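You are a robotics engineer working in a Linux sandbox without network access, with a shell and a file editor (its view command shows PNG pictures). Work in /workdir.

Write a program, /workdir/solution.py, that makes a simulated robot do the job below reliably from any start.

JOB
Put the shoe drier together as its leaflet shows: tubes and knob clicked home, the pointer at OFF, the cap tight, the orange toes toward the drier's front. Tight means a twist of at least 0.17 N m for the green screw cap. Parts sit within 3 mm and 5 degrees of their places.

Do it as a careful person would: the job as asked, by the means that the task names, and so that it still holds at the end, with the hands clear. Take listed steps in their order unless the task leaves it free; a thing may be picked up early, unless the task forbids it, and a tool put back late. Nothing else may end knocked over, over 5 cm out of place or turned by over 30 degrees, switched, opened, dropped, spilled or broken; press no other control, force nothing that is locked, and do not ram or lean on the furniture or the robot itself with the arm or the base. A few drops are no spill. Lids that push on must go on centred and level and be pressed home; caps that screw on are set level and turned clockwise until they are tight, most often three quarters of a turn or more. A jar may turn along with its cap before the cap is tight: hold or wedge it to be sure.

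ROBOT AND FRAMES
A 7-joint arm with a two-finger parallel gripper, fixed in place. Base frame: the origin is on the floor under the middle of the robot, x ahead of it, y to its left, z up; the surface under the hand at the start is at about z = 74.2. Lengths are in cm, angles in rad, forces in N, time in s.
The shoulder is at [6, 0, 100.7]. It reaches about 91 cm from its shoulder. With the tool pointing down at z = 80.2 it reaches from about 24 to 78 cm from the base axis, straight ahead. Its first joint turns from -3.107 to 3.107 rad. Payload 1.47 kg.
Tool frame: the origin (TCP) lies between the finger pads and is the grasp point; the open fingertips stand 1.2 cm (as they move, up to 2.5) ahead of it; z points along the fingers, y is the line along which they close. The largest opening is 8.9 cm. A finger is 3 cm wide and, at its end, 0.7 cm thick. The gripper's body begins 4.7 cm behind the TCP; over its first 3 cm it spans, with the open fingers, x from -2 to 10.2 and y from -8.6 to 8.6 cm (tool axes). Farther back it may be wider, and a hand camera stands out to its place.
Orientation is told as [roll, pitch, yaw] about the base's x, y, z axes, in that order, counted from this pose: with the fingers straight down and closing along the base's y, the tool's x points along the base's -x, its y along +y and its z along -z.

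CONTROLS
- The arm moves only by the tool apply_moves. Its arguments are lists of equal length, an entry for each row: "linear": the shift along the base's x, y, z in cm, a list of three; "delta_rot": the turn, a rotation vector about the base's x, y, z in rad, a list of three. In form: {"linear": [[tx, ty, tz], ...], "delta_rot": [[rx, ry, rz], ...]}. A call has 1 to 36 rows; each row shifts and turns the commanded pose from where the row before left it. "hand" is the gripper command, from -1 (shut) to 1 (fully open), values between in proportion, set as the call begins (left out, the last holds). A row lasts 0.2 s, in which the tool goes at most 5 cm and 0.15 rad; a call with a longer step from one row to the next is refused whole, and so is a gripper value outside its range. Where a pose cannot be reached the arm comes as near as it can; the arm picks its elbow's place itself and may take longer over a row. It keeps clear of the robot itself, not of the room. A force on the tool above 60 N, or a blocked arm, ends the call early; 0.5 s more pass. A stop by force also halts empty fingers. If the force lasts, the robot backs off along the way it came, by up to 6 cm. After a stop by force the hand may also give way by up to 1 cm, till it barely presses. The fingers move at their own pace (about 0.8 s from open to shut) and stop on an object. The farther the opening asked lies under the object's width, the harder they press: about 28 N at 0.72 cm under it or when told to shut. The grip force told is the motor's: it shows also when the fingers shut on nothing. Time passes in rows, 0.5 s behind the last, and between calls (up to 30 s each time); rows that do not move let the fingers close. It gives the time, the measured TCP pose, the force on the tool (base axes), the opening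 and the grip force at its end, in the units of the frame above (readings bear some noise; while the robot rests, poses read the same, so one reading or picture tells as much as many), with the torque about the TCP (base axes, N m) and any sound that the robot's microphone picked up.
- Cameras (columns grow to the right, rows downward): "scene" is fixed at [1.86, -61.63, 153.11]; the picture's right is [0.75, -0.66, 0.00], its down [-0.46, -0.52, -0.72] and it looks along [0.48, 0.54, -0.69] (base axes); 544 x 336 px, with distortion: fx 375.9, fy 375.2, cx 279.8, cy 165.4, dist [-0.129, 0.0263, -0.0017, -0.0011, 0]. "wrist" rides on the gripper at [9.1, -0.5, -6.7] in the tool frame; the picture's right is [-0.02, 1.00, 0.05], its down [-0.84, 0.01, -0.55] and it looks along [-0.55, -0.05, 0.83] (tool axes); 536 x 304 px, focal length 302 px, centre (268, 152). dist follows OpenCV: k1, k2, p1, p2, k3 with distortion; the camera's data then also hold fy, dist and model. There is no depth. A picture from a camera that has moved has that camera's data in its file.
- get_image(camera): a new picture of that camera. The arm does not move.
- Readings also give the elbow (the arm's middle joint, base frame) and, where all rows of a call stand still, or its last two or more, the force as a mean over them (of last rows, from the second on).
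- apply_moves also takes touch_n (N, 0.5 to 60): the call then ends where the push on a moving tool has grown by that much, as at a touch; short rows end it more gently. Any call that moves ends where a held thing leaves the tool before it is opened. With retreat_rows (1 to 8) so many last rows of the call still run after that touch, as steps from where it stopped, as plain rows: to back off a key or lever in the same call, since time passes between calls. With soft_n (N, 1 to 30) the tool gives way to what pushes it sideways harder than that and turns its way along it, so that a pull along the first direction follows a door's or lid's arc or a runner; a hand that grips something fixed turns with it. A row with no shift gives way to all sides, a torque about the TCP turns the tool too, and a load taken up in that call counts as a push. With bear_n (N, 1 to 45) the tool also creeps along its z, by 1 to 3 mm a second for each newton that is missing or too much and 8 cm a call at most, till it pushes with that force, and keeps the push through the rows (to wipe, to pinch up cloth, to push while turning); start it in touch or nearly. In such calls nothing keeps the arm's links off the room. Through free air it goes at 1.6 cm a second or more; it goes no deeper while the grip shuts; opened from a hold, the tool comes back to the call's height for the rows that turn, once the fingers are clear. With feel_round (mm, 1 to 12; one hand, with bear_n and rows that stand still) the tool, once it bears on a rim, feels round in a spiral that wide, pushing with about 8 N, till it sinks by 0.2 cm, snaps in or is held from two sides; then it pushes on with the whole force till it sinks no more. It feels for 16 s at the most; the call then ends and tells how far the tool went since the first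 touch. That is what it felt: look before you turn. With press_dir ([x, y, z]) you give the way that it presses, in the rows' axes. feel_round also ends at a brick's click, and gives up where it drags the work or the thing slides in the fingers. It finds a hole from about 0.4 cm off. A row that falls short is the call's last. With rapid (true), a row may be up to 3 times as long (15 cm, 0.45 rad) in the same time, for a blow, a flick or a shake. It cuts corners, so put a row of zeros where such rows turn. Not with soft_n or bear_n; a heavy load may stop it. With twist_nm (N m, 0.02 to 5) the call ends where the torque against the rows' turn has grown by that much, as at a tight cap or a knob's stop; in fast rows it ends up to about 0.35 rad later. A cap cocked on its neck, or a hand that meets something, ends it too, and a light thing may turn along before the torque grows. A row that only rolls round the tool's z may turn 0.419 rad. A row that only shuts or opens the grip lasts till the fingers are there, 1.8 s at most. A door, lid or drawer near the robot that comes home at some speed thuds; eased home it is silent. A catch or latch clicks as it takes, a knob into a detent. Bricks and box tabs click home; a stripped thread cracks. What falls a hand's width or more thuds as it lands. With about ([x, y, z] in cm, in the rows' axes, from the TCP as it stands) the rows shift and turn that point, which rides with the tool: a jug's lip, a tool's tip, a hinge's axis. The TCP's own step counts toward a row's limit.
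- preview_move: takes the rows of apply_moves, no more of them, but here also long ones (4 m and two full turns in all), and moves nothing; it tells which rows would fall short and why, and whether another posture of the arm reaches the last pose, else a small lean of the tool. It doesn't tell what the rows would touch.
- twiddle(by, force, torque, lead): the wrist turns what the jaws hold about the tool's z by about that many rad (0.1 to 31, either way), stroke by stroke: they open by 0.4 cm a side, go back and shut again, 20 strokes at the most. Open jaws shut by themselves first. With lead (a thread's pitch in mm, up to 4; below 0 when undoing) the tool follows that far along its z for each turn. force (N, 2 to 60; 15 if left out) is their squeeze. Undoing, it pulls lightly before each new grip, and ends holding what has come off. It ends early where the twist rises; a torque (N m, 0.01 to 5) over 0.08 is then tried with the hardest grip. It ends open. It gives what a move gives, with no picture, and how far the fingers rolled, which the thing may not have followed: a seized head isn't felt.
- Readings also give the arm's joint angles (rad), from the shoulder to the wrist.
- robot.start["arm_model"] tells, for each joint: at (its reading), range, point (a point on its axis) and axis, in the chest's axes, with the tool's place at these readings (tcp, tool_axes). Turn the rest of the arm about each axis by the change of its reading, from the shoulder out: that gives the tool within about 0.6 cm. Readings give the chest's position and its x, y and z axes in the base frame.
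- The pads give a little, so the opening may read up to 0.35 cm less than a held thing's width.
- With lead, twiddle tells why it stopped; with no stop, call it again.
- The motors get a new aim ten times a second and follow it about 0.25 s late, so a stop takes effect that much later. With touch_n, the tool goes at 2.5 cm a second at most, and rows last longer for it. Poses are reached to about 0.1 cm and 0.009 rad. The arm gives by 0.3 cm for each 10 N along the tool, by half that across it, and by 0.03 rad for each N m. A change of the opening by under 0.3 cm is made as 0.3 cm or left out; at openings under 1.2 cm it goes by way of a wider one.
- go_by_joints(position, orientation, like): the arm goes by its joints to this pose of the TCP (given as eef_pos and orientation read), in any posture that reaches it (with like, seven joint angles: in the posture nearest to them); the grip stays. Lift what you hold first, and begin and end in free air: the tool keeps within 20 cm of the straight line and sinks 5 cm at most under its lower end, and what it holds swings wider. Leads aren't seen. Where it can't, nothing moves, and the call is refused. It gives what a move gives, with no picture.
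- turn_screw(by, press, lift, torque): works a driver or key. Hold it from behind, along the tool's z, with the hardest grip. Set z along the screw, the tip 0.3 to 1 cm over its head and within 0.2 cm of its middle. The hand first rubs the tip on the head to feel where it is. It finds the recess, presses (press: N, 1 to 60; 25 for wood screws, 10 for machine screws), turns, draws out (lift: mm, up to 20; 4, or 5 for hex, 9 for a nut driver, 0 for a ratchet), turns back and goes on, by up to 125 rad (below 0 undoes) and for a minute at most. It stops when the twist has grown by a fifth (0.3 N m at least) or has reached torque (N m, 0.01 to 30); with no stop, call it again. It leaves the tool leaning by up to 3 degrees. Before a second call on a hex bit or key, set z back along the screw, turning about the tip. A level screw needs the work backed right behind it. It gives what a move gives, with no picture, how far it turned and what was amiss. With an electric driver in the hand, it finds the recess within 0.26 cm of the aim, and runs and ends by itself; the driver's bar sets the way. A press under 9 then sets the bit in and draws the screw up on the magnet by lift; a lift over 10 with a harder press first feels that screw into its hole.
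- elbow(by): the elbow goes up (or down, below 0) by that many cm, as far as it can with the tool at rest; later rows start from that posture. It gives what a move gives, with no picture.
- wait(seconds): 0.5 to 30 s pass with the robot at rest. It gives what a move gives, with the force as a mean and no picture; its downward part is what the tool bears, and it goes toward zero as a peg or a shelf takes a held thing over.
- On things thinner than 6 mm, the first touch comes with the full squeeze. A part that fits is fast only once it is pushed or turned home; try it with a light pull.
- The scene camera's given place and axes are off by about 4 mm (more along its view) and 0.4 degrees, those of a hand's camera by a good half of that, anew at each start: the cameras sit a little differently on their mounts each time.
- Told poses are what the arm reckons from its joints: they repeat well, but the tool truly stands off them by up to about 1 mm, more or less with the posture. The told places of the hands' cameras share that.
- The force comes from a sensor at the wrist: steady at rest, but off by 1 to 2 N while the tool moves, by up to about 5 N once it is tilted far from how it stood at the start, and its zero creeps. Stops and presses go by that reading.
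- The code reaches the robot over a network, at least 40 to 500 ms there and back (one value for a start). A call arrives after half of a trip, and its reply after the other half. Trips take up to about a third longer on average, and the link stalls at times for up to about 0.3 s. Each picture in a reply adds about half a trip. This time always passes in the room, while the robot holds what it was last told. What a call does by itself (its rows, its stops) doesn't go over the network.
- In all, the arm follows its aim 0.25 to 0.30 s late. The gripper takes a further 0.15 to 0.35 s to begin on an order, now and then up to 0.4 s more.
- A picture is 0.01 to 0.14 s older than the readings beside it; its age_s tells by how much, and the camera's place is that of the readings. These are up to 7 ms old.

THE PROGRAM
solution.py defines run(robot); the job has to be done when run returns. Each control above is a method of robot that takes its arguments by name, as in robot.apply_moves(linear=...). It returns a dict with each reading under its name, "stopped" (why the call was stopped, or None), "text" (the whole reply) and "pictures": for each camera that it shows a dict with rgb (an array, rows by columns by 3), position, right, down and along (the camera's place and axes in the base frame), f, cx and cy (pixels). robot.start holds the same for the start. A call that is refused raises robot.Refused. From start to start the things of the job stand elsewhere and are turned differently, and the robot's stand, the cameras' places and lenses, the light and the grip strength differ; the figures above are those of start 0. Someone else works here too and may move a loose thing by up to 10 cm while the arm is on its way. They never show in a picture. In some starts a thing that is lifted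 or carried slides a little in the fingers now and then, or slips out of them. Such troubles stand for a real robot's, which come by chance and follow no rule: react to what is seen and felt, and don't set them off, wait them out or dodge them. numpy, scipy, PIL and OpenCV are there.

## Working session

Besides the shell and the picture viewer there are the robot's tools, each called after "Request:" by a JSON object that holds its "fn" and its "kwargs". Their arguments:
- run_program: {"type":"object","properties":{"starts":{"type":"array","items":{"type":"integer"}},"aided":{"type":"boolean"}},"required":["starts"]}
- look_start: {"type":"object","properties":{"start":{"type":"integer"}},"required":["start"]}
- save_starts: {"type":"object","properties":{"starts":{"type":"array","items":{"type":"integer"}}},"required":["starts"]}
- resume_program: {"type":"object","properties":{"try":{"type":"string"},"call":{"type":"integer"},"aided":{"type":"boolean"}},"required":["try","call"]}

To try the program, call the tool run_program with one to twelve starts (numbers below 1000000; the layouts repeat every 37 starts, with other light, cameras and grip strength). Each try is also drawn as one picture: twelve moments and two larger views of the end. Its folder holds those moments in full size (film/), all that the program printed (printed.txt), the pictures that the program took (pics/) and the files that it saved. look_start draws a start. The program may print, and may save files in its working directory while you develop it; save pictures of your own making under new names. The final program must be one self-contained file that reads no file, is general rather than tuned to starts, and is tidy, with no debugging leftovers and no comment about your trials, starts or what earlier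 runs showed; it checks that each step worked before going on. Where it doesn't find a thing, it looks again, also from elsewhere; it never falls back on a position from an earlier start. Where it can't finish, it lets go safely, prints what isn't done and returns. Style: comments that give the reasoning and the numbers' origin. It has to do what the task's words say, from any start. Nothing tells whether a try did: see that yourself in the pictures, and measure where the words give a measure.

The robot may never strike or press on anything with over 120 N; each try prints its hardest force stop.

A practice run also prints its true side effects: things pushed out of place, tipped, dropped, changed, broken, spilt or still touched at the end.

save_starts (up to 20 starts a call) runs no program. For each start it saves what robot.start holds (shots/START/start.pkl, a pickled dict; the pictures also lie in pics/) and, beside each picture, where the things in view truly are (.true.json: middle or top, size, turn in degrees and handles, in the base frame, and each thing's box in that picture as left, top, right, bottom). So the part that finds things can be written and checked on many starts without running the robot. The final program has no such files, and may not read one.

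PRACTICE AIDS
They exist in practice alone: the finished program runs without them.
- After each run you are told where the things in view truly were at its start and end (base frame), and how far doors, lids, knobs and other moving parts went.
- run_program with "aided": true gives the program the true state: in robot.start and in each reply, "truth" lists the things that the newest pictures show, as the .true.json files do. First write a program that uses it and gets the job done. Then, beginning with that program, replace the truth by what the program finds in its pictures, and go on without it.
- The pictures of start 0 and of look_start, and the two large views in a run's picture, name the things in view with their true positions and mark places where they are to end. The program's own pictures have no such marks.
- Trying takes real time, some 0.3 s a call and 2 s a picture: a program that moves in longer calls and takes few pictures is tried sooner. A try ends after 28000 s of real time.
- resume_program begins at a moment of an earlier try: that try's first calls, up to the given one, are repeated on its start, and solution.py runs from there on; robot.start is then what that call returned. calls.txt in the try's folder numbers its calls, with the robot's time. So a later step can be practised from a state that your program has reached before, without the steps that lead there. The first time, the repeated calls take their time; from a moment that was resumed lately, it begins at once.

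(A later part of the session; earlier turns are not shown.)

```bash
cd /workdir && cat src/60_arm* src/70_bench*
```

```text
# ---------------------------------------------------------------------------------------------
# Driving the arm
# ---------------------------------------------------------------------------------------------

GIVE_ALONG, GIVE_ACROSS = 0.03, 0.015  # cm for each N on the tool
CREEP = 0.35  # pushing down on something firm, the arm bends the hand outward by this share of its aim's descent


def pushed(aim, depth):
    """The aim that bears down by so much more on something firm, without letting the hand creep."""
    return aim.shifted(-depth * (UP + CREEP * rot_z(azimuth(aim.t))[:, 0]))


class Arm:
    """The robot's controls in terms of poses. `aim` is the commanded pose, `tool` the measured one."""

    def __init__(self, robot):
        self.robot, self.lens, self.sounds, self.zero = robot, Lens(), [], np.zeros(4)
        self.take(robot.start)
        self.aim = self.tool
        picture = robot.get_image(camera="wrist")["pictures"]["wrist"]
        self.eye = View(picture, self.lens, self.tool, self.opening)  # kept for the camera's geometry
        self.mount = self.tool.inverse() @ self.eye.told

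    def take(self, reading):
        self.tool, self.joints = tool_pose(reading), np.array(reading["joint angles"])
        self.opening, self.stopped = reading["gripper_width"], reading.get("stopped")
        self.load = np.r_[reading.get("mean force", reading["wrist_force"]), reading["torque"][2]]
        for heard in re.findall(r"^heard: (.*)", reading.get("text", ""), re.MULTILINE):
            self.sounds += re.findall(r"\w+", heard)
        if not self.stopped and "out of reach" in reading.get("text", ""):
            self.stopped = "the arm does not reach that far"
        if self.stopped and "left the tool" in self.stopped:
            self.aim = self.tool
            raise Trouble("the part slipped out of the fingers")

    def tare(self):
        """The sensor's zero creeps, so it is taken anew whenever the hand rests in free air."""
        self.zero = self.load

    @property
    def force(self):
        return (self.load - self.zero)[:3]

    @property
    def twist(self):
        """The torque against a clockwise turn about the vertical."""
        return (self.load - self.zero)[3]

    def look(self):
        picture = self.robot.get_image(camera="wrist")["pictures"]["wrist"]
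        self.tool = camera_pose(picture) @ self.mount.inverse()  # the arm may have settled since the last reading
        return View(picture, self.lens, self.tool, self.opening)

    def would_see(self, tool, point):
        pixel = self.eye.project(self.eye.tool(tool.local(point)))
        return (pixel > 25).all() and (pixel < np.array(self.eye.grey.shape[::-1]) - 25).all()

    def move(self, goal, step=3.0, turn=0.14, pivot=None, still=0, **options):
        """Goes straight to the goal, turning about `pivot`. Gives the reason if it was stopped."""
        start = self.aim
        pivot = start.t if pivot is None else pivot
        rotation = rot_vector(goal.R @ start.R.T)
        shift = goal.t - start.turned(rotation, pivot).t
        count = math.ceil(max(1, norm(shift) / step, norm(rotation) / turn))
        poses = [start.turned(rotation * part, pivot).shifted(shift * part) for part in np.linspace(0, 1, count + 1)]
        rest = [[0.0, 0.0, 0.0]] * still
        for first in range(0, count, 36 - still):
            leg = poses[first:first + 37 - still]
            self.take(self.robot.apply_moves(linear=np.diff([pose.t for pose in leg], axis=0).tolist() + rest,
                                             delta_rot=[(rotation / count).tolist()] * (len(leg) - 1) + rest,
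                                             **options))
            self.aim = leg[-1]
            if self.stopped:
                # After a touch the robot's aim stays on the line of the move; otherwise it is the measured pose.
                part = (self.tool.t - start.t) @ unit(shift) / max(norm(shift), 1e-9)
                on_line = start.turned(rotation * part, pivot).shifted(shift * part)
                self.aim = on_line if "on the row's line" in self.stopped else self.tool
                break
        return self.stopped

    def glide(self, goal, **options):
        """A straight move that is to meet nothing."""
        if self.move(goal, **options):
            raise Trouble(self.stopped)

    def touch(self, goal, force, step):
        """Goes toward the goal until something pushes back with this force, and tells whether it did."""
        stopped = self.move(goal, step=step, touch_n=force)
        if stopped and "as was asked" not in stopped:
            raise Trouble(stopped)
        return bool(stopped)

    def trimmed(self, goal):
        """The aim that brings the measured pose to the goal, if the arm stays off its aim as it is now."""
        return goal @ self.tool.inverse() @ self.aim

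    def lean(self, force, pliant=False):
        """One small step toward pushing down with this force, giving way to whatever pushes sideways.

        If `pliant`, it also gives way to a twist; otherwise the hand is taken to bear on something firm.
        """
        down = np.clip(GIVE_ALONG * (force - self.force[2]), -0.25, 0.25)
        if pliant:
            aim = self.aim.turned(np.clip(0.08 * self.twist, -0.015, 0.015) * UP, self.aim.t).raised(-down)
        else:
            aim = pushed(self.aim, down)
        self.glide(aim.shifted(np.r_[0.8 * GIVE_ACROSS * self.force[:2], 0.0]), still=2)

    def swing(self, goal, joints, start=None):
        """Goes by the joints, which keeps the elbow high. A way that the robot refuses is gone in halves."""
        start = self.joints if start is None else start
        orientation = Rotation.from_matrix(goal.R @ TOOL_DOWN).as_euler("xyz")
        try:
            self.take(self.robot.go_by_joints(position=goal.t.tolist(), orientation=orientation.tolist(),
                                              like=joints.tolist()))
        except self.robot.Refused:
            if np.abs(joints - start).max() < 0.35:  # so short an arc is within 1 cm of its chord
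                return self.glide(goal)
            halfway = (start + joints) / 2
            self.swing(forward(halfway)[0], halfway, start)
            return self.swing(goal, joints, halfway)
        self.aim = self.tool if self.stopped else goal
        if self.stopped:
            raise Trouble(self.stopped)

    def open(self, width):
        self.move(self.aim, still=1, hand=float(np.clip(2 * width / FULL_OPENING - 1, -1, 1)))

    def shut(self):
        self.open(0.0)


# ---------------------------------------------------------------------------------------------
# What is known about the table, and moving about over it
# ---------------------------------------------------------------------------------------------

Part = namedtuple("Part", "kind pose")
FINE, COARSE = Grid((-30, -100), (105, 100), 0.5), Grid((-30, -100), (105, 100), 1.0)
SURE, LIKELY, POSSIBLE = 0.73, 0.62, 0.45  # scores: true parts reach 0.65 to 0.95, look-alikes up to 0.65
ROOMY = 2.0                # cm; more clearance than this is not asked for
CLUTTER_BERTH = 1.5        # cm; the skyline can be this much too slim
LINK_RADIUS = 6.0


class Bench:
    """The base, the parts and the things in the way."""

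    def __init__(self, base, scale):
        self.base, self.scale = base, scale
        self.table = base.t[2] - BASE_HEIGHT * scale
        self.insert_top = self.table + INSERT_TOP * scale
        self.body = Solid(BASE_SECTIONS, scale)
        self.kinds = {name: Kind(name, scale) for name in SECTIONS}
        # What shows of a part on an insert: knob and cap lie on its top, the others stand in pockets.
        self.packed = {name: Kind(name, scale, 0 if name in ("knob", "cap") else INSERT_TOP - POCKET_FLOOR)
                       for name in SECTIONS}
        # What shows of a part that is sunk into the base.
        self.seated = {step.name: Kind(step.name, scale, step.mouth - step.stop if step.stop < 0 else 0)
                       for step in STEPS}
        self.loose = []      # Parts
        self.unsure = set()  # those that need a close look before they are taken
        self.mistaken = []   # what a close look showed not to be a part
        self.fitted = {}     # step: the height of its part, from the moment it is set in
        self.inserts = self.mat = np.zeros(FINE.x.shape, np.uint8)
        self.leaflet, self.clutter = None, np.zeros((0, 3))

    def seat(self, step, height):
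        """The pose, in the base's frame, of the step's part with its foot at this height."""
        return Pose(np.eye(3), self.scale * np.r_[step.place, height])

    def fitted_part(self, step):
        return Part(self.kinds[step.name], self.base @ self.seat(step, self.fitted[step]))

    def parts(self, but=None):
        """All the parts but a loose one or a step's."""
        return ([part for part in self.loose if part is not but]
                + [self.fitted_part(step) for step in self.fitted if step is not but])

    def floor(self, point):
        """The height of what lies under a point."""
        if (np.abs(self.base.local(point)[:2]) < np.array(BASE_HALF) * self.scale).all():
            return self.base.t[2]
        return self.insert_top if FINE.value(self.inserts, point) else self.table

    def floor_under(self, part):
        """The height of the table, insert or base that a part is on, going by its own height."""
        low = part.pose(part.kind.vertices)[:, 2].min()
        return self.table if low < self.table + 0.5 else self.insert_top if low < self.table + 4 else self.base.t[2]

    def fit_base(self, guess, views, covers=(), reaches=(6, 4, 2, 1.5)):
        """The Fit of the base with all that is on it. The cedar block is no help: the cap comes over it."""
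        fitted = [(self.seated[step.name], self.seat(step, height)) for step, height in self.fitted.items()]
        hiding = [*self.loose, *covers, *((kind, guess @ at) for kind, at in fitted if kind.name == "cedar")]
        matcher = base_matcher(self.scale, [part for part in fitted if part[0].name != "cedar"], hiding)
        return fit_pose(guess, views, matcher, reaches, (0.5, 0.5, 0, 0, 0, 0.05))

    def refit_base(self, views, covers=()):
        """Brings the base's pose up to date, and tells whether it was found near the old one."""
        for reaches in ((6, 4, 2, 1.5), (24, 16, 12, 8, 6, 4, 2, 1.5)):
            fit = self.fit_base(self.base, views, covers, reaches)
            note("base", fit.support, fit.count, (fit.pose.t - self.base.t)[:2], fit.pose.yaw - self.base.yaw)
            if fit.support > CONFIRMED and fit.count > 50:
                self.base = fit.pose
                return True
        return False

    def refit_loose(self, part, view):
        """A loose part's pose from a close look, or None if it is no longer there."""
        kind, known = part
        upright = known.tilt < 0.3
        shown = Kind(kind.name, self.scale, max(0.0, self.floor_under(part) - known.t[2]) / self.scale * upright)
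        freedom = (0.3, 0.3, 0, 0, 0, 0 if kind.round and upright else 0.05)
        score, _, pose = settle(shown, known, [view], freedom, self.parts(but=part), (8, 5, 3, 2, 1.5))
        note("refit", kind.name, score, pose.t - known.t)
        return pose if score > 0.38 and norm(pose.t - known.t) < 0.7 else None  # a bare place scores 0.2 at most

    def sight(self, name, spot, views, states):
        """The best Sighting of this kind of part near a spot, on any of the floors about it."""
        kind, found = self.kinds[name], []
        floors = {self.floor(spot + (x, y, 0)) for x, y in itertools.product((-3.5, 0, 3.5), repeat=2)}
        for floor, state in itertools.product(floors, states):
            covers = self.parts() + ([(self.body, self.base)] if floor < self.base.t[2] and state != PROPPED else [])
            shown = self.packed[name] if floor == self.insert_top and state == UPRIGHT else kind
            found.append(examine(shown, spot, views, floor, state, covers))
        score, _, pose = max(found, key=lambda s: s.score)
        if score <= 0 or self.occupied(kind, pose):
            return Sighting(0.0, kind, None)
        score -= 0.08 * sum(other.kind is kind and overlap(kind, pose, *other) for other in self.mistaken)
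        return Sighting(score, kind, right_way_round(kind, pose, views))

    def occupied(self, kind, pose):
        """Whether the base or a known part is in this place already."""
        return any(overlap(kind, pose, *other) for other in [*self.parts(), (self.body, self.base)])

    def looks_seated(self, step, views):
        """Whether the views show the step's part where it is taken to be.

        From above, an empty seat has much the same outline as its part, so a nozzle is told by its colour.
        """
        shown, pose = self.seated[step.name], self.fitted_part(step).pose
        views = best_views(views, pose(shown.middle)) or views
        if "nozzle" in step.name:
            note("in seat", colour_match(shown, pose, views)[0])
            return colour_match(shown, pose, views)[0] > 0.37  # about 0.7 with it, 0 without
        fit = fit_pose(pose, views, part_matcher(shown, self.parts(but=step)), (4, 2, 1.5), (0.05, 0.05, 0.2, 0, 0, 0))
        note("in seat", fit.support, fit.pose.t - pose.t)
        return fit.support > 0.5

    def spots(self, name, views, grid, heights):
        """The two dozen likeliest places for this kind of part. The leaflet is left out, as it pictures every part."""
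        spots = colour_spots(views, COLOUR[name], grid, self.table + self.scale * np.array(heights))
        if name == "filter":  # in shade its white pleats take on the mat's colour, and only its black frame shows
            frames = colour_spots(views, "dark", grid, self.table + self.scale * np.array(heights))
            spots = [spot for pair in itertools.zip_longest(spots, frames) for spot in pair if spot is not None]
        chosen = []
        for spot in spots:
            if (radius(spot) < 93 and abs(azimuth(spot)) < 2.1  # the hand's reach
                    and not (self.leaflet and distance_to(spot, LEAFLET, self.leaflet) < -0.5)
                    and all(norm((spot - other)[:2]) > 1 for other in chosen)):
                chosen.append(spot)
        return chosen[:24]

    def search(self, name, count, views, upset, former, grid=FINE):
        """Adds up to `count` parts of a kind to the loose ones, and gives their scores.

        Fallen ones are allowed for if the kind is `upset`, or too few are plainly upright.
        The search begins at the `former` Parts, as they were last seen or put down.
        """
        found, best, last = [], [], [pose(kind.middle) for kind, pose in former if kind.name == name]
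        for states in ([] if upset else [[UPRIGHT]]) + [[UPRIGHT, LYING], [PROPPED]]:
            for spot in last + self.spots(name, views, grid, [2.8, 5.6] if states == [UPRIGHT] else [1, 2.8, 5.6, 7.2]):
                if sum(s.score > SURE for s in best) == count and states != [UPRIGHT]:
                    break
                places = [(self.body, self.base), *(s[1:] for s in best if s.score < SURE)]
                if PROPPED in states and all(distance_to(spot, *place) > 5 for place in places):
                    continue
                found, best = found + [self.sight(name, spot, views, states)], []
                for sighting in sorted(found, key=lambda s: -s.score):
                    if (sighting.score > POSSIBLE and len(best) < count
                            and not any(overlap(*sighting[1:], *other[1:]) for other in best)):
                        best.append(sighting)
        self.loose += [Part(kind, pose) for _, kind, pose in best]
        self.unsure |= {Part(kind, pose) for score, kind, pose in best if score < SURE or pose.tilt > 0.01}
        return [s.score for s in best]

    def find_parts(self, views, steps, upset):
        """Finds the parts for these steps, and tells whether all are likely to have been found."""
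        self.inserts = cardboard_plan(views, FINE, self.insert_top)
        self.leaflet = find_leaflet(views, COARSE, self.table)
        former, self.loose, names, scores = self.loose, [], [step.name for step in steps], []
        # The tallest first: a piece of a large part can pass for a small one.
        for name in sorted(set(names), key=lambda name: -self.kinds[name].height):
            scores += self.search(name, names.count(name), views, name in upset, former)
        note("scores", np.array(scores))
        return sum(score > LIKELY for score in scores) == len(steps)

    def map_clutter(self, views):
        known = self.parts() + [(self.body, self.base)] + ([(LEAFLET, self.leaflet)] if self.leaflet else [])
        tops = skyline(views, COARSE, self.table, known)
        tops[np.hypot(COARSE.x - SHOULDER[0], COARSE.y) > 102] = 0  # beyond the hand's farthest corner
        for x, y, _ in (pose(kind.middle) for kind, pose in self.loose):
            tops[np.hypot(COARSE.x - x, COARSE.y - y) < 3] = 0  # where a part stands, nothing else does
        heights = np.arange(1, TALLEST, 2.0)
        solid = heights[:, None, None] <= tops
        shell = solid & ~ndimage.binary_erosion(solid, border_value=1) & (np.indices(solid.shape).sum(0) % 2 == 0)
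        level, row, column = np.nonzero(shell)
        self.clutter = np.c_[COARSE.x[row, column], COARSE.y[row, column], self.table + heights[level]]
        self.mat = np.uint8(colour_plan(views, "mat", FINE, self.table)[0] > 0.5)

    def obstacles(self, but=None):
        top = self.scale * np.array([(x, y, 0) for x in range(-11, 12) for y in range(-6, 7)])
        cells = self.inserts[::3, ::3] > 0
        inserts = np.c_[FINE.x[::3, ::3][cells], FINE.y[::3, ::3][cells], np.full(cells.sum(), self.insert_top)]
        known = [self.base(np.r_[top, self.body.skin[::2]]), inserts]
        known += [self.leaflet(LEAFLET.skin[::5] - (0, 0.5, 0))] if self.leaflet else []  # it tips easily
        known += [pose(kind.skin) for kind, pose in self.parts(but)]
        return Obstacles(np.concatenate(known), self.clutter, self.table)

    def free_spots(self, near, obstacles):
        """A few (cost, place) on the mat with room all round them, well within reach and away from its edges."""
        cells = cv2.erode(self.mat, disc(2.5 / FINE.cell))[::3, ::3] > 0
        spots = np.c_[FINE.x[::3, ::3][cells], FINE.y[::3, ::3][cells], np.full(cells.sum(), self.table)]
        room = cKDTree(obstacles.points[:, :2]).query(spots[:, :2])[0]
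        sides = ConvexHull(spots[:, :2]).equations
        brink = np.maximum(0, 12 + (spots[:, :2] @ sides[:, :2].T + sides[:, 2]).max(1))
        costs = 0.5 * np.maximum(0, 9 - room) + 0.3 * stretch(spots) + 0.1 * brink + 0.02 * norm(spots - near)
        chosen = []
        for i in np.argsort(costs):
            if len(chosen) < 6 and room[i] > 3.5 and all(norm(spots[i] - spot) > 7 for _, spot in chosen):
                chosen.append((costs[i], spots[i]))
        return chosen


def distance_to(point, solid, pose):
    return box_distance(pose.local([point]), solid.box)[0]


def overlap(kind, pose, other, other_pose):
    core = pose(kind.middle + 0.5 * (kind.skin - kind.middle))
    return (box_distance(other_pose.local(core), other.box) < 0).mean() > 0.15


class Obstacles:
    """Points on everything that the arm must not touch."""

    def __init__(self, known, clutter, table):
        self.points, self.table = np.r_[known, clutter], table
        self.berth = np.r_[np.zeros(len(known)), np.full(len(clutter), CLUTTER_BERTH)]

    def clearance(self, joints, opening, held=None):
        """The least gap (ROOMY at most) to the hand, the forearm and a Part held in the tool's frame."""
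        tool, elbow, wrist = forward(joints)
        gaps = [ROOMY]
        bodies = [(tool, np.r_[finger_boxes(opening), BODY_BOXES])]
        for pose, boxes in bodies + ([(tool @ held.pose, held.kind.box)] if held else []):
            local, pad = pose.local(self.points), ROOMY + CLUTTER_BERTH
            near = ((local > boxes[:, 0].min(0) - pad) & (local < boxes[:, 1].max(0) + pad)).all(1)
            gaps.append((box_distance(local[near], boxes) - self.berth[near]).min(initial=ROOMY))
        high = self.points[:, 2] > min(elbow[2], wrist[2]) - LINK_RADIUS - ROOMY - CLUTTER_BERTH
        to_forearm = segment_distance(self.points[high], elbow, wrist) - LINK_RADIUS - self.berth[high]
        return min(*gaps, to_forearm.min(initial=ROOMY))

    def corridor(self, poses, opening):
        """For a straight run through these poses: a cost, and the joints at the first; None if it is barred."""
        options = []
        for swing in SWINGS:
            postures = list(itertools.takewhile(lambda q: q is not None, (posture(pose, swing) for pose in poses)))
            if len(postures) == len(poses) and np.ptp(postures, axis=0).max() < 1:
                gap = min(self.clearance(joints, opening) for joints in postures)
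                if gap > 0.1:
                    options.append((2 * abs(swing) + 2 * max(0.0, 1.2 - gap), postures[0]))
                break
        return options[0] if options else None

    def leeway(self, joints, opening, held):
        """The clearance, with that from the table and from the robot's own body."""
        tool, elbow, wrist = forward(joints)
        low = (tool @ held.pose)(held.kind.vertices)[:, 2].min() if held else math.inf
        return min(self.clearance(joints, opening, held), min(low, lowest(tool, opening)) - self.table,
                   body_gap(tool, elbow, wrist) + ROOMY)

    def route(self, start, goal, opening, held):
        """The lowest clear way between two (pose, joints): straight on, or up, across and down."""
        ends = [(pose.t, self.leeway(joints, opening, held)) for pose, joints in (start, goal)]
        level = max(start[0].t[2], goal[0].t[2])
        most, best = -math.inf, None
        for z in [0.0, *np.arange(level, 128, 4)]:
            hoisted = [within_reach(pose.raised(z - pose.t[2])) for pose, _ in (start, goal) if pose.t[2] < z - 1]
            if None in hoisted:
                continue
            stops, spare = [start, *hoisted, goal], 0.0
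            for (_, a), (_, b) in zip(stops, stops[1:]):
                # Roughly every 2 cm of the hand's way: lever arms of the joints, in cm.
                count = 3 + int(np.abs(b - a) @ [60, 50, 50, 40, 25, 25, 12] / 2.5)
                for joints in np.linspace(a, b, count)[1:]:
                    if spare > most:
                        # Close to either end, no more room is asked for than there is at that end.
                        place, gap = forward(joints)[0].t, self.leeway(joints, opening, held)
                        wanted = min(ROOMY, *(room + 0.2 * norm((place - end)[:2]) for end, room in ends)) - 0.2
                        spare = min(spare, gap - wanted) if gap > min(0.0, wanted) - 0.5 else -math.inf
            if spare > most:
                most, best = spare, stops[1:]
            if spare >= 0:
                break
        note("SPARE", most) if most < -0.3 else None
        if best is None:
            raise Trouble("there is no clear way for the hand")
        return best
```

```bash
cd /workdir && cat src/80_grasps* src/85_survey*; cat dev_up.py
```

```text
# ---------------------------------------------------------------------------------------------
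# Choosing grasps
# ---------------------------------------------------------------------------------------------

# Ways to hold each part, the best first: the axis along which the fingers close, the y and z of the
# point that lies between the pads, and how far the fingertips reach past that point.
GRIPS = {
    "cedar": [("any", 0, 3.1, 0.6), ("any", 0, 2.2, 1.0)],
    "filter": [("x", 0, 5.4, 0.8), ("y", 0, 5.4, 0.8), ("y", 0, 3.2, 1.2)],
    "knob": [("any", 0, 1.05, 0.6), ("any", 0, 1.45, 0.4), ("any", 0, 0.3, 0.4)],
    "cap": [("any", 0, 1.8, 0.8), ("any", 0, 0.9, 0.8)],
    "short tube": [("y", 0, 5.8, 1.4), ("x", 0, 5.8, 1.4)],
    "long tube": [("y", 0, 10.8, 1.4), ("x", 0, 10.8, 1.4)],
    "blue nozzle": [("y", 0, 5.2, 1.6), ("x", 0, 5.2, 1.6)],
    "orange nozzle": [("x", -1.0, 5.8, 1.6), ("y", 0, 1.3, 0.8), ("x", -2.3, 7.3, 1.0)],
}
# Under this height on the part the fingers would meet the base, the neck or the tube when it is home.
LOWEST_FINGER = {"cedar": 2.45, "filter": 4.3, "knob": 0.4, "cap": 0.6, "short tube": 2.9, "long tube": 2.9,
                 "blue nozzle": 0.3, "orange nozzle": 0.3}
HOVER = 1.2  # cm between a part and its seat, at least, when the hand arrives: the part may have slid
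PLAY = 2.2   # cm by which the fingers open wider than a part to take it
RELEASE = 1.0  # and to let it go; more could brush a neighbour
STEEPEST = 1.35  # rad from the vertical; slanted farther, the wrist comes too near the table

# `hold` is the tool's pose in the part's frame; `back` is the way along the fingers that frees them of
# the part, and `lift` the way up that frees the part of a pocket.
Grasp = namedtuple("Grasp", "cost hold lean width opening back lift")
Plan = namedtuple("Plan", "cost part grasp pick_joints goal")


def fingertips(hold, width):
    return hold(box_corners(finger_boxes(width)[[0, 4]]))


def grasps(part, scale, floor):
    """The ways to take a part as it lies on its floor."""
    kind, pose = part
    fallen, lift = pose.tilt > 0.3, max(3.0, floor + 1.5 - pose.t[2])
    level = math.atan2(pose.R[2, 1], pose.R[2, 0]) if abs(pose.R[2, 2]) < 0.95 else 0.0
    yaws = {"y": [0, math.pi], "x": [math.pi / 2, -math.pi / 2], "any": level + np.radians(range(0, 360, 30))}
    found = []
    for rank, (axis, y, z, past) in enumerate(GRIPS[kind.name]):
        # A slanted finger's low corner clears the floor only if the part lies near that corner.
        pads = [(0.0, past * scale), *itertools.product((0.6, -0.6, 1.1, -1.1), (0.7, 0.3) if fallen else (0.5,))]
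        pads += [(0.0, 0.3), (1.1, 0.0), (-1.1, 0.0)] if fallen else []
        # The orange nozzle's rounded flanks also hold in a hand that is canted sideways, which reaches farther out.
        cants = (0.0, 0.17, -0.17, 0.33, -0.33) if (kind.name, rank) == ("orange nozzle", 0) else (0.0,)
        leans = np.radians(np.arange(-180, 180, 5 if fallen else 7.5))
        for yaw, lean, cant in itertools.product(yaws[axis], leans, cants):
            axes = rot_z(yaw) @ rot_y(lean) @ rot([cant, 0, 0]) @ TOOL_DOWN
            slant = math.acos(np.clip(-(pose.R @ axes)[2, 2], -1, 1))
            if slant > (STEEPEST if fallen else 1.1) or abs((pose.R @ axes)[2, 1]) > 0.35:
                continue
            for aside, depth in pads[:3] if cant else pads:
                tips = Pose(axes, scale * np.array([0, y, z]) + axes @ [aside, 0, depth])
                skin = tips.local(kind.skin)
                between = skin[(np.abs(skin[:, 0]) < 1.5) & (skin[:, 2] < 0.05)]
                if len(between) < 4 or pose(tips.t)[2] - 1.5 * math.sin(slant) < floor:
                    continue
                if abs(between[:, 1].max() + between[:, 1].min()) > 0.4:  # one finger would meet the toe and tip it
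                    continue
                width = 2 * np.abs(between[between[:, 2] > -3.8, 1]).max(initial=0.5)
                opening = min(FULL_OPENING, 2 * np.abs(between[:, 1]).max() + PLAY)
                hold = tips.backed(tip_ahead(width))
                if (lowest(pose @ hold, width, opening) > floor
                        and box_distance(hold.local(kind.skin), BODY_BOXES).min() > 0.3):
                    cost = 2 * rank + 2.5 * abs(aside) + 8 * max(0.0, 0.5 - depth) + (slant if fallen else 4 * slant)
                    cost += 8 * abs(cant)
                    found.append(Grasp(cost, hold, lean, width, opening, 1.2 - between[:, 2].min(), lift))
    return found


def way_to_take(obstacles, pose, grasp):
    tool = pose @ grasp.hold
    return obstacles.corridor([tool.backed(grasp.back + 1), tool, tool.raised(grasp.lift)], grasp.opening)


def choose(options, obstacles, part, goals, joints):
    """The cheapest Plan whose grasp is free at the part and at one of the goals, or None.

    goals(grasp) gives (cost, pose of the part, height from which it comes down).
    """
    best = None
    for grasp in options:
        if best and grasp.cost > best.cost:
            break
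        targets = goals(grasp)
        pick = targets and way_to_take(obstacles, part.pose, grasp)
        for extra, goal, drop in targets if pick else ():
            cost = grasp.cost + pick[0] + extra + 0.1 * abs(pick[1][6] - joints[6])
            tool = goal @ grasp.hold
            if best and cost > best.cost:
                continue
            place = obstacles.corridor([tool.raised(drop), tool, tool.backed(grasp.back)], grasp.width + RELEASE)
            if place:
                cost += place[0] + 0.1 * abs(pick[1][6] - place[1][6])
                if best is None or cost < best.cost:
                    best = Plan(cost, part, grasp, pick[1], goal)
    return best


def fitting_goals(arm, bench, step):
    """For choose(): the ways round in which a grasp can bring the step's part to its seat."""
    kind, seat = bench.kinds[step.name], bench.base @ bench.seat(step, step.stop)
    drop = (step.rim - step.stop) * bench.scale + HOVER
    turns = kind.twins if kind.two_way else [0]
    rims = bench.base(BASE_RIMS[0][::8] * bench.scale)

    def goals(grasp):
        if (abs(grasp.lean) > (0.01 if kind.round else 0.55) or abs(grasp.hold.R[2, 1]) > 0.01
                or fingertips(grasp.hold, grasp.width)[:, 2].min() < LOWEST_FINGER[kind.name] * bench.scale):
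            return []
        found = []
        for goal in (seat.turned(turn * UP, seat.t) for turn in turns):
            tool = goal.raised(drop) @ grasp.hold
            if arm.would_see(tool, goal.raised(drop).t):  # lining up needs the part's foot and the base in view
                seen = np.mean([arm.would_see(tool, point) for point in rims])
                found.append((3 * max(0.0, 0.7 - seen), goal, drop))
        return found

    return goals


def shortfall(kind, rest, grasp):
    """How far over this resting pose the grasp has to let the part go, as a fingertip meets the mat first.
    A squat part may fall a few mm; None if it is more."""
    tool = rest @ grasp.hold
    if -tool.R[2, 2] < math.cos(STEEPEST) or abs(tool.R[2, 1]) > 0.35:
        return None
    fall = max(0.0, -lowest(tool, grasp.width, grasp.opening))
    return fall if fall <= (0.35 if kind.round else 0.0) else None


def resting_goals(bench, part, state):
    """For choose(): free places on the mat at which a grasp can put a part UPRIGHT, or else LYING in such a
    way that a second grasp can stand it up."""
    kind, obstacles = part.kind, bench.obstacles(but=part)
    free = [(cost, Pose(rot_z(azimuth(spot) + yaw), spot)) for cost, spot in bench.free_spots(part.pose.t, obstacles)
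            for yaw in np.radians(range(0, 360, 45))]
    # From its back, the orange nozzle needs more of a turn than the hand has room for. Let go a little short of
    # upright, it rights itself.
    tilts = (0.0, 0.1, 0.2, 0.3) if kind.name == "orange nozzle" else (0.0,)
    uprights = [(20 * tilt, kind.resting(rot([-tilt, 0, 0]))) for tilt in tilts]
    rests = [(rest, [(cost + extra, place) for cost, place in free]) for extra, rest in uprights if state == UPRIGHT]
    for rest in kind.attitudes(LYING) if state == LYING else ():
        seconds = [grasp._replace(cost=grasp.cost + extra) for grasp in grasps(Part(kind, rest), bench.scale, 0.0)
                   for extra, upright in uprights if shortfall(kind, upright, grasp) is not None]
        onward = {}  # the best second grasp for each way that the hand can be turned
        for grasp in sorted(seconds, key=lambda g: g.cost):
            if len(onward) < 8:
                onward.setdefault(grasp.hold.R.tobytes(), grasp)
        usable = [(cost, place, next((g for g in onward.values() if way_to_take(obstacles, place @ rest, g)), None))
                  for cost, place in free]
        places = [(cost + grasp.cost, place) for cost, place, grasp in usable if grasp]
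        rests += [(kind.resting(rest.R @ rot_z(turn)), places) for turn in kind.twins]

    def goals(grasp):
        falls = [shortfall(kind, rest, grasp) for rest, _ in rests]
        return [(cost + 8 * fall, place @ rest, 2.0) for (rest, places), fall in zip(rests, falls) if fall is not None
                for cost, place in places]

    return goals


def drag_plan(bench, part):
    """For a part that is hemmed in or far out: the pose and joints with the shut fingers behind it or, failing
    that, on its back, and the shift that draws it into the open. None if there is no room even for that."""
    obstacles, skin, middle = bench.obstacles(but=part), part.pose(part.kind.skin), part.pose(part.kind.middle)
    back, floor = np.r_[middle[:2], skin[norm((skin - middle)[:, :2]) < 2.4, 2].max()], bench.floor_under(part)
    walls = cKDTree(obstacles.points[obstacles.points[:, 2] > skin[:, 2].min() + 0.5, :2])
    hand, options = np.r_[finger_boxes(0.0), BODY_BOXES], []
    for heading, length in itertools.product(np.radians(range(0, 360, 20)), (3.5, 7.0)):
        shift = length * rot_z(heading)[:, 0]
        gaps = [walls.query((skin + share * shift)[:, :2])[0].min() for share in np.linspace(0, 1, 7)]
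        if (min(gaps) < min(gaps[0], 1.0) or bench.floor(middle + shift) != floor
                or floor == bench.table and not FINE.value(bench.mat, middle + 1.5 * shift)):
            continue
        gain = min(gaps[-1], 5.0) - 0.3 * stretch(middle + shift)
        for lean, turn in itertools.product((0.0, 0.25, 0.5, 0.75), np.radians(range(0, 360, 90))):
            axes = rot_z(heading) @ rot_y(lean) @ rot_z(turn) @ TOOL_DOWN
            tips = fingertips(Pose(axes, np.zeros(3)), 0.0)
            tool = Pose(axes, back - tips[tips[:, 2] < tips[:, 2].min() + 0.01].mean(0))
            behind = (tool.raised(floor + 0.4 - back[2]).shifted(-far * unit(shift)) for far in np.arange(2, 10, 0.5))
            rake = next((pose for pose in behind if box_distance(pose.local(skin), hand).min() > 0.4), None)
            options += [(2 * lean - gain, rake, shift)] if rake else []
            options += [(2 * lean - gain + 4, tool, shift)]  # the mat may hold it better than the fingertips do
    for _, tool, shift in sorted(options, key=lambda option: option[0]):
        way = obstacles.corridor([tool.raised(HOVER), tool, tool.shifted(shift)], 0.0)
        if way:
            return tool, way[1], shift
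    return None


def pressing_pose(top, obstacles, tool, spins):
    """An upright pose, or nearly so, with the shut fingertips on this point, and its joints.

    Under load the hand creeps outward. On a part that `spins`, the fingertips' edge is therefore laid along
    that way, so that the creep points at the part's axis.
    """
    options = []
    for lean, turn in itertools.product((0.0, 0.15, 0.3), np.radians(range(-180, 180, 15))):
        pose = Pose(rot_z(azimuth(top)) @ rot_y(-lean) @ rot_z(turn) @ TOOL_DOWN, top).backed(tip_ahead(0))
        way = obstacles.corridor([pose.raised(HOVER), pose], 0.0)
        if way:
            cost = way[0] + 10 * lean + 0.15 * norm(rot_vector(pose.R @ tool.R.T)) + 4 * spins * abs(math.sin(turn))
            options.append((cost, pose, way[1]))
    if not options:
        raise Trouble("there is no room to press it home")
    return min(options, key=lambda option: option[0])[1:]


# ---------------------------------------------------------------------------------------------
# Looking round with the hand camera
# ---------------------------------------------------------------------------------------------

SURVEY_HEIGHT = 122.0  # of the camera; the fingertips then pass 6 cm over the tallest thing
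SAFE_HEIGHT = 109.0    # of the TCP: clear of everything on the table
BASE_TOP = 80.0        # about; the true height is fitted
# Rings of the survey: the camera's distance from the shoulder, its outward pitch, and azimuths (degrees).
RINGS = [(72, 0.0, (-50, -30, -10, 10, 30, 50)), (56, 0.0, (56, 28, 0, -28, -56)), (43, -0.15, (-52, -18, 18, 52))]
WIDER_RINGS = [(64, 0.1, (-80, -60, -40, -20, 0, 20, 40, 60, 80)), (48, -0.1, (75, 45, 15, -15, -45, -75))]
WIDEST = 1.8  # rad to either side; farther round, the hand would be behind the robot
YAWS = np.radians(np.arange(0, 360, 6))


def rise(arm):
    """Straight up to the safe height, and inward only as far as the arm's length demands."""
    while arm.aim.t[2] < SAFE_HEIGHT - 1:
        stop = within_reach(arm.aim.raised(min(12.0, SAFE_HEIGHT - arm.aim.t[2])))
        if stop and norm(forward((arm.joints + stop[1]) / 2)[0].t - (arm.aim.t + stop[0].t) / 2) < 2:
            arm.swing(*stop)
        else:  # a change of posture would swing the hand aside
            arm.glide(arm.aim.raised(4))


def views_from(arm, poses):
    """Pictures from these high poses, or from as near to them as the arm gets."""
    rise(arm)
    views = []
    for stop in filter(None, map(within_reach, poses)):
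        arm.swing(*stop)
        views.append(arm.look())
    return views


def survey(arm, heading, rings):
    """Overlapping pictures from above, over a sector round the heading."""
    pitch = math.atan2(-arm.mount.R[0, 2], arm.mount.R[2, 2])
    side = 1 if azimuth(arm.tool.t) < heading else -1
    poses = []
    for distance, outward, angles in rings:
        for angle in np.clip(heading + side * np.radians(angles), -WIDEST, WIDEST):
            axes = rot_z(angle + math.pi) @ rot_y(pitch + outward) @ TOOL_DOWN
            poses.append(Pose(axes, polar(distance, angle, SURVEY_HEIGHT) - axes @ arm.mount.t))
    return views_from(arm, poses)


def round_about(point, z):
    """Four upright tool poses at this height, from which the slanting camera sees a point from all sides."""
    turned = [rot_z(azimuth(point) + math.pi + turn) @ TOOL_DOWN for turn in (-2.3, -0.8, 0.8, 2.3)]
    return [Pose(axes, np.r_[point[:2], z] + 0.2 * (z - point[2]) * axes[:, 0]) for axes in turned]


def search_base(views, near, z, scales):
    """The base's rough pose and scale, and the view that shows it best; the views nearest to a point come first."""
    spotted = []
    for view in sorted(views, key=lambda v: norm(v.camera.t - near)):
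        middle = view.on_level(view.centre[None], z)[0]
        spotted.append((*spot_base(view, Grid(middle - 36, middle + 36, 0.4), z, scales, YAWS), view))
        if spotted[-1][0] > 0.45 and len(spotted) > 1:
            break
    return max(spotted, key=lambda s: s[0])[1:]


def find_base(arm):
    """Finds the base, and on it the kit's scale and the hand camera's errors. Gives a Bench and the views taken."""
    scene = View(arm.robot.get_image(camera="scene")["pictures"]["scene"], Lens())
    guess = spot_base(scene, Grid((15, -75), (85, 75), 0.5), BASE_TOP, [1.0], YAWS)[1].t
    views, freedom = [], (2, 2, 2, 0, 0, 0.1)
    for heading, rings in ((azimuth(guess), RINGS), (0.0, WIDER_RINGS)):
        views += survey(arm, heading, rings)
        pose, scale, view = search_base(views, guess, BASE_TOP, (0.94, 1.0, 1.06))
        fit = fit_pose(pose, [view], base_matcher(scale), (8, 5, 3), freedom)
        views += views_from(arm, round_about(fit.pose.t, SAFE_HEIGHT))
        showing = [v for v in views if v.shows(v.project(fit.pose(BASE_RIMS[0] * scale))).mean() > 0.6] or [view]
        for reaches in ((12, 10, 8, 6, 4, 3), (6, 4, 3, 2), (2, 1.5, 1.5)):
            fit = fit_pose(fit.pose, showing, base_matcher(scale), reaches, freedom, calibrate=True)
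            scale *= fit.growth
        if fit.support > 0.8:
            balance(views, fit.pose, scale)
            return Bench(fit.pose, scale), views
        arm.lens.error[:] = 0
        for view in views:
            view.correct()
    raise Trouble("the drier's base is not to be seen")




# ======== practice: lay parts down, drag them, stand them up again; then stop ========
_stock = Job.take_stock
class _Stop(BaseException): pass
def _setup(self, views):
    _stock(self, views); b = self.bench
    rng = np.random.default_rng(int(abs(self.arm.robot.start['eef_pos'][1] * 100)))
    for name, R in [('orange nozzle', rot([-1.65, 0, 0])), [('blue nozzle', rot([1.73, 0, 0])), ('orange nozzle', rot([1.28, 0, 0])), ('orange nozzle', rot_y(1.5))][rng.integers(3)], [('filter', rot_y(1.57)), ('short tube', rot_y(1.57))][rng.integers(2)]]:
        k = b.kinds[name]; at = k.resting(R)
        try:
            for part in [p for p in b.loose if p.kind is k]:
                ob = b.obstacles(but=part)
                free = [(c + rng.random() * 2, Pose(rot_z(azimuth(s) + y), s)) for c, s in b.free_spots(part.pose.t, ob) for y in np.radians(range(0, 360, 45))]
                for share in (1, .85, .7):
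                    rests = [k.resting(rot(rot_vector(at.R) * share) @ rot_z(t)) for t in k.twins]
                    plan = self.plan(part, lambda g: [(c, pl @ r, 2.0) for r in rests if shortfall(k, r, g) is not None for c, pl in free])
                    if plan: break
                if plan: break
            note('SETUP', name, -at.R[2], plan and plan.goal.t)
            if not plan: continue
            self.take(plan, False); self.hand.put_down(plan.goal); self.failed = []
            for n in range(6):
                part = b.loose[-1]; self.hand.inspect(part); part = b.loose[-1]
                if part.pose.tilt < .3: note('SETUP STANDS'); break
                d = n == 0 and rng.random() < .6 and drag_plan(b, part)
                if d: note('DRAG', d[2]); self.hand.drag(part, *d)
                else: self.rearrange([part], False)
        except Trouble as e:
            note('SETUPFAIL', e); self.free_hand(); self.upset.add(name); _stock(self, survey(self.arm, azimuth(b.base.t), RINGS))
    self.free_hand(); raise Trouble('practice over')
Job.take_stock = _setup
```

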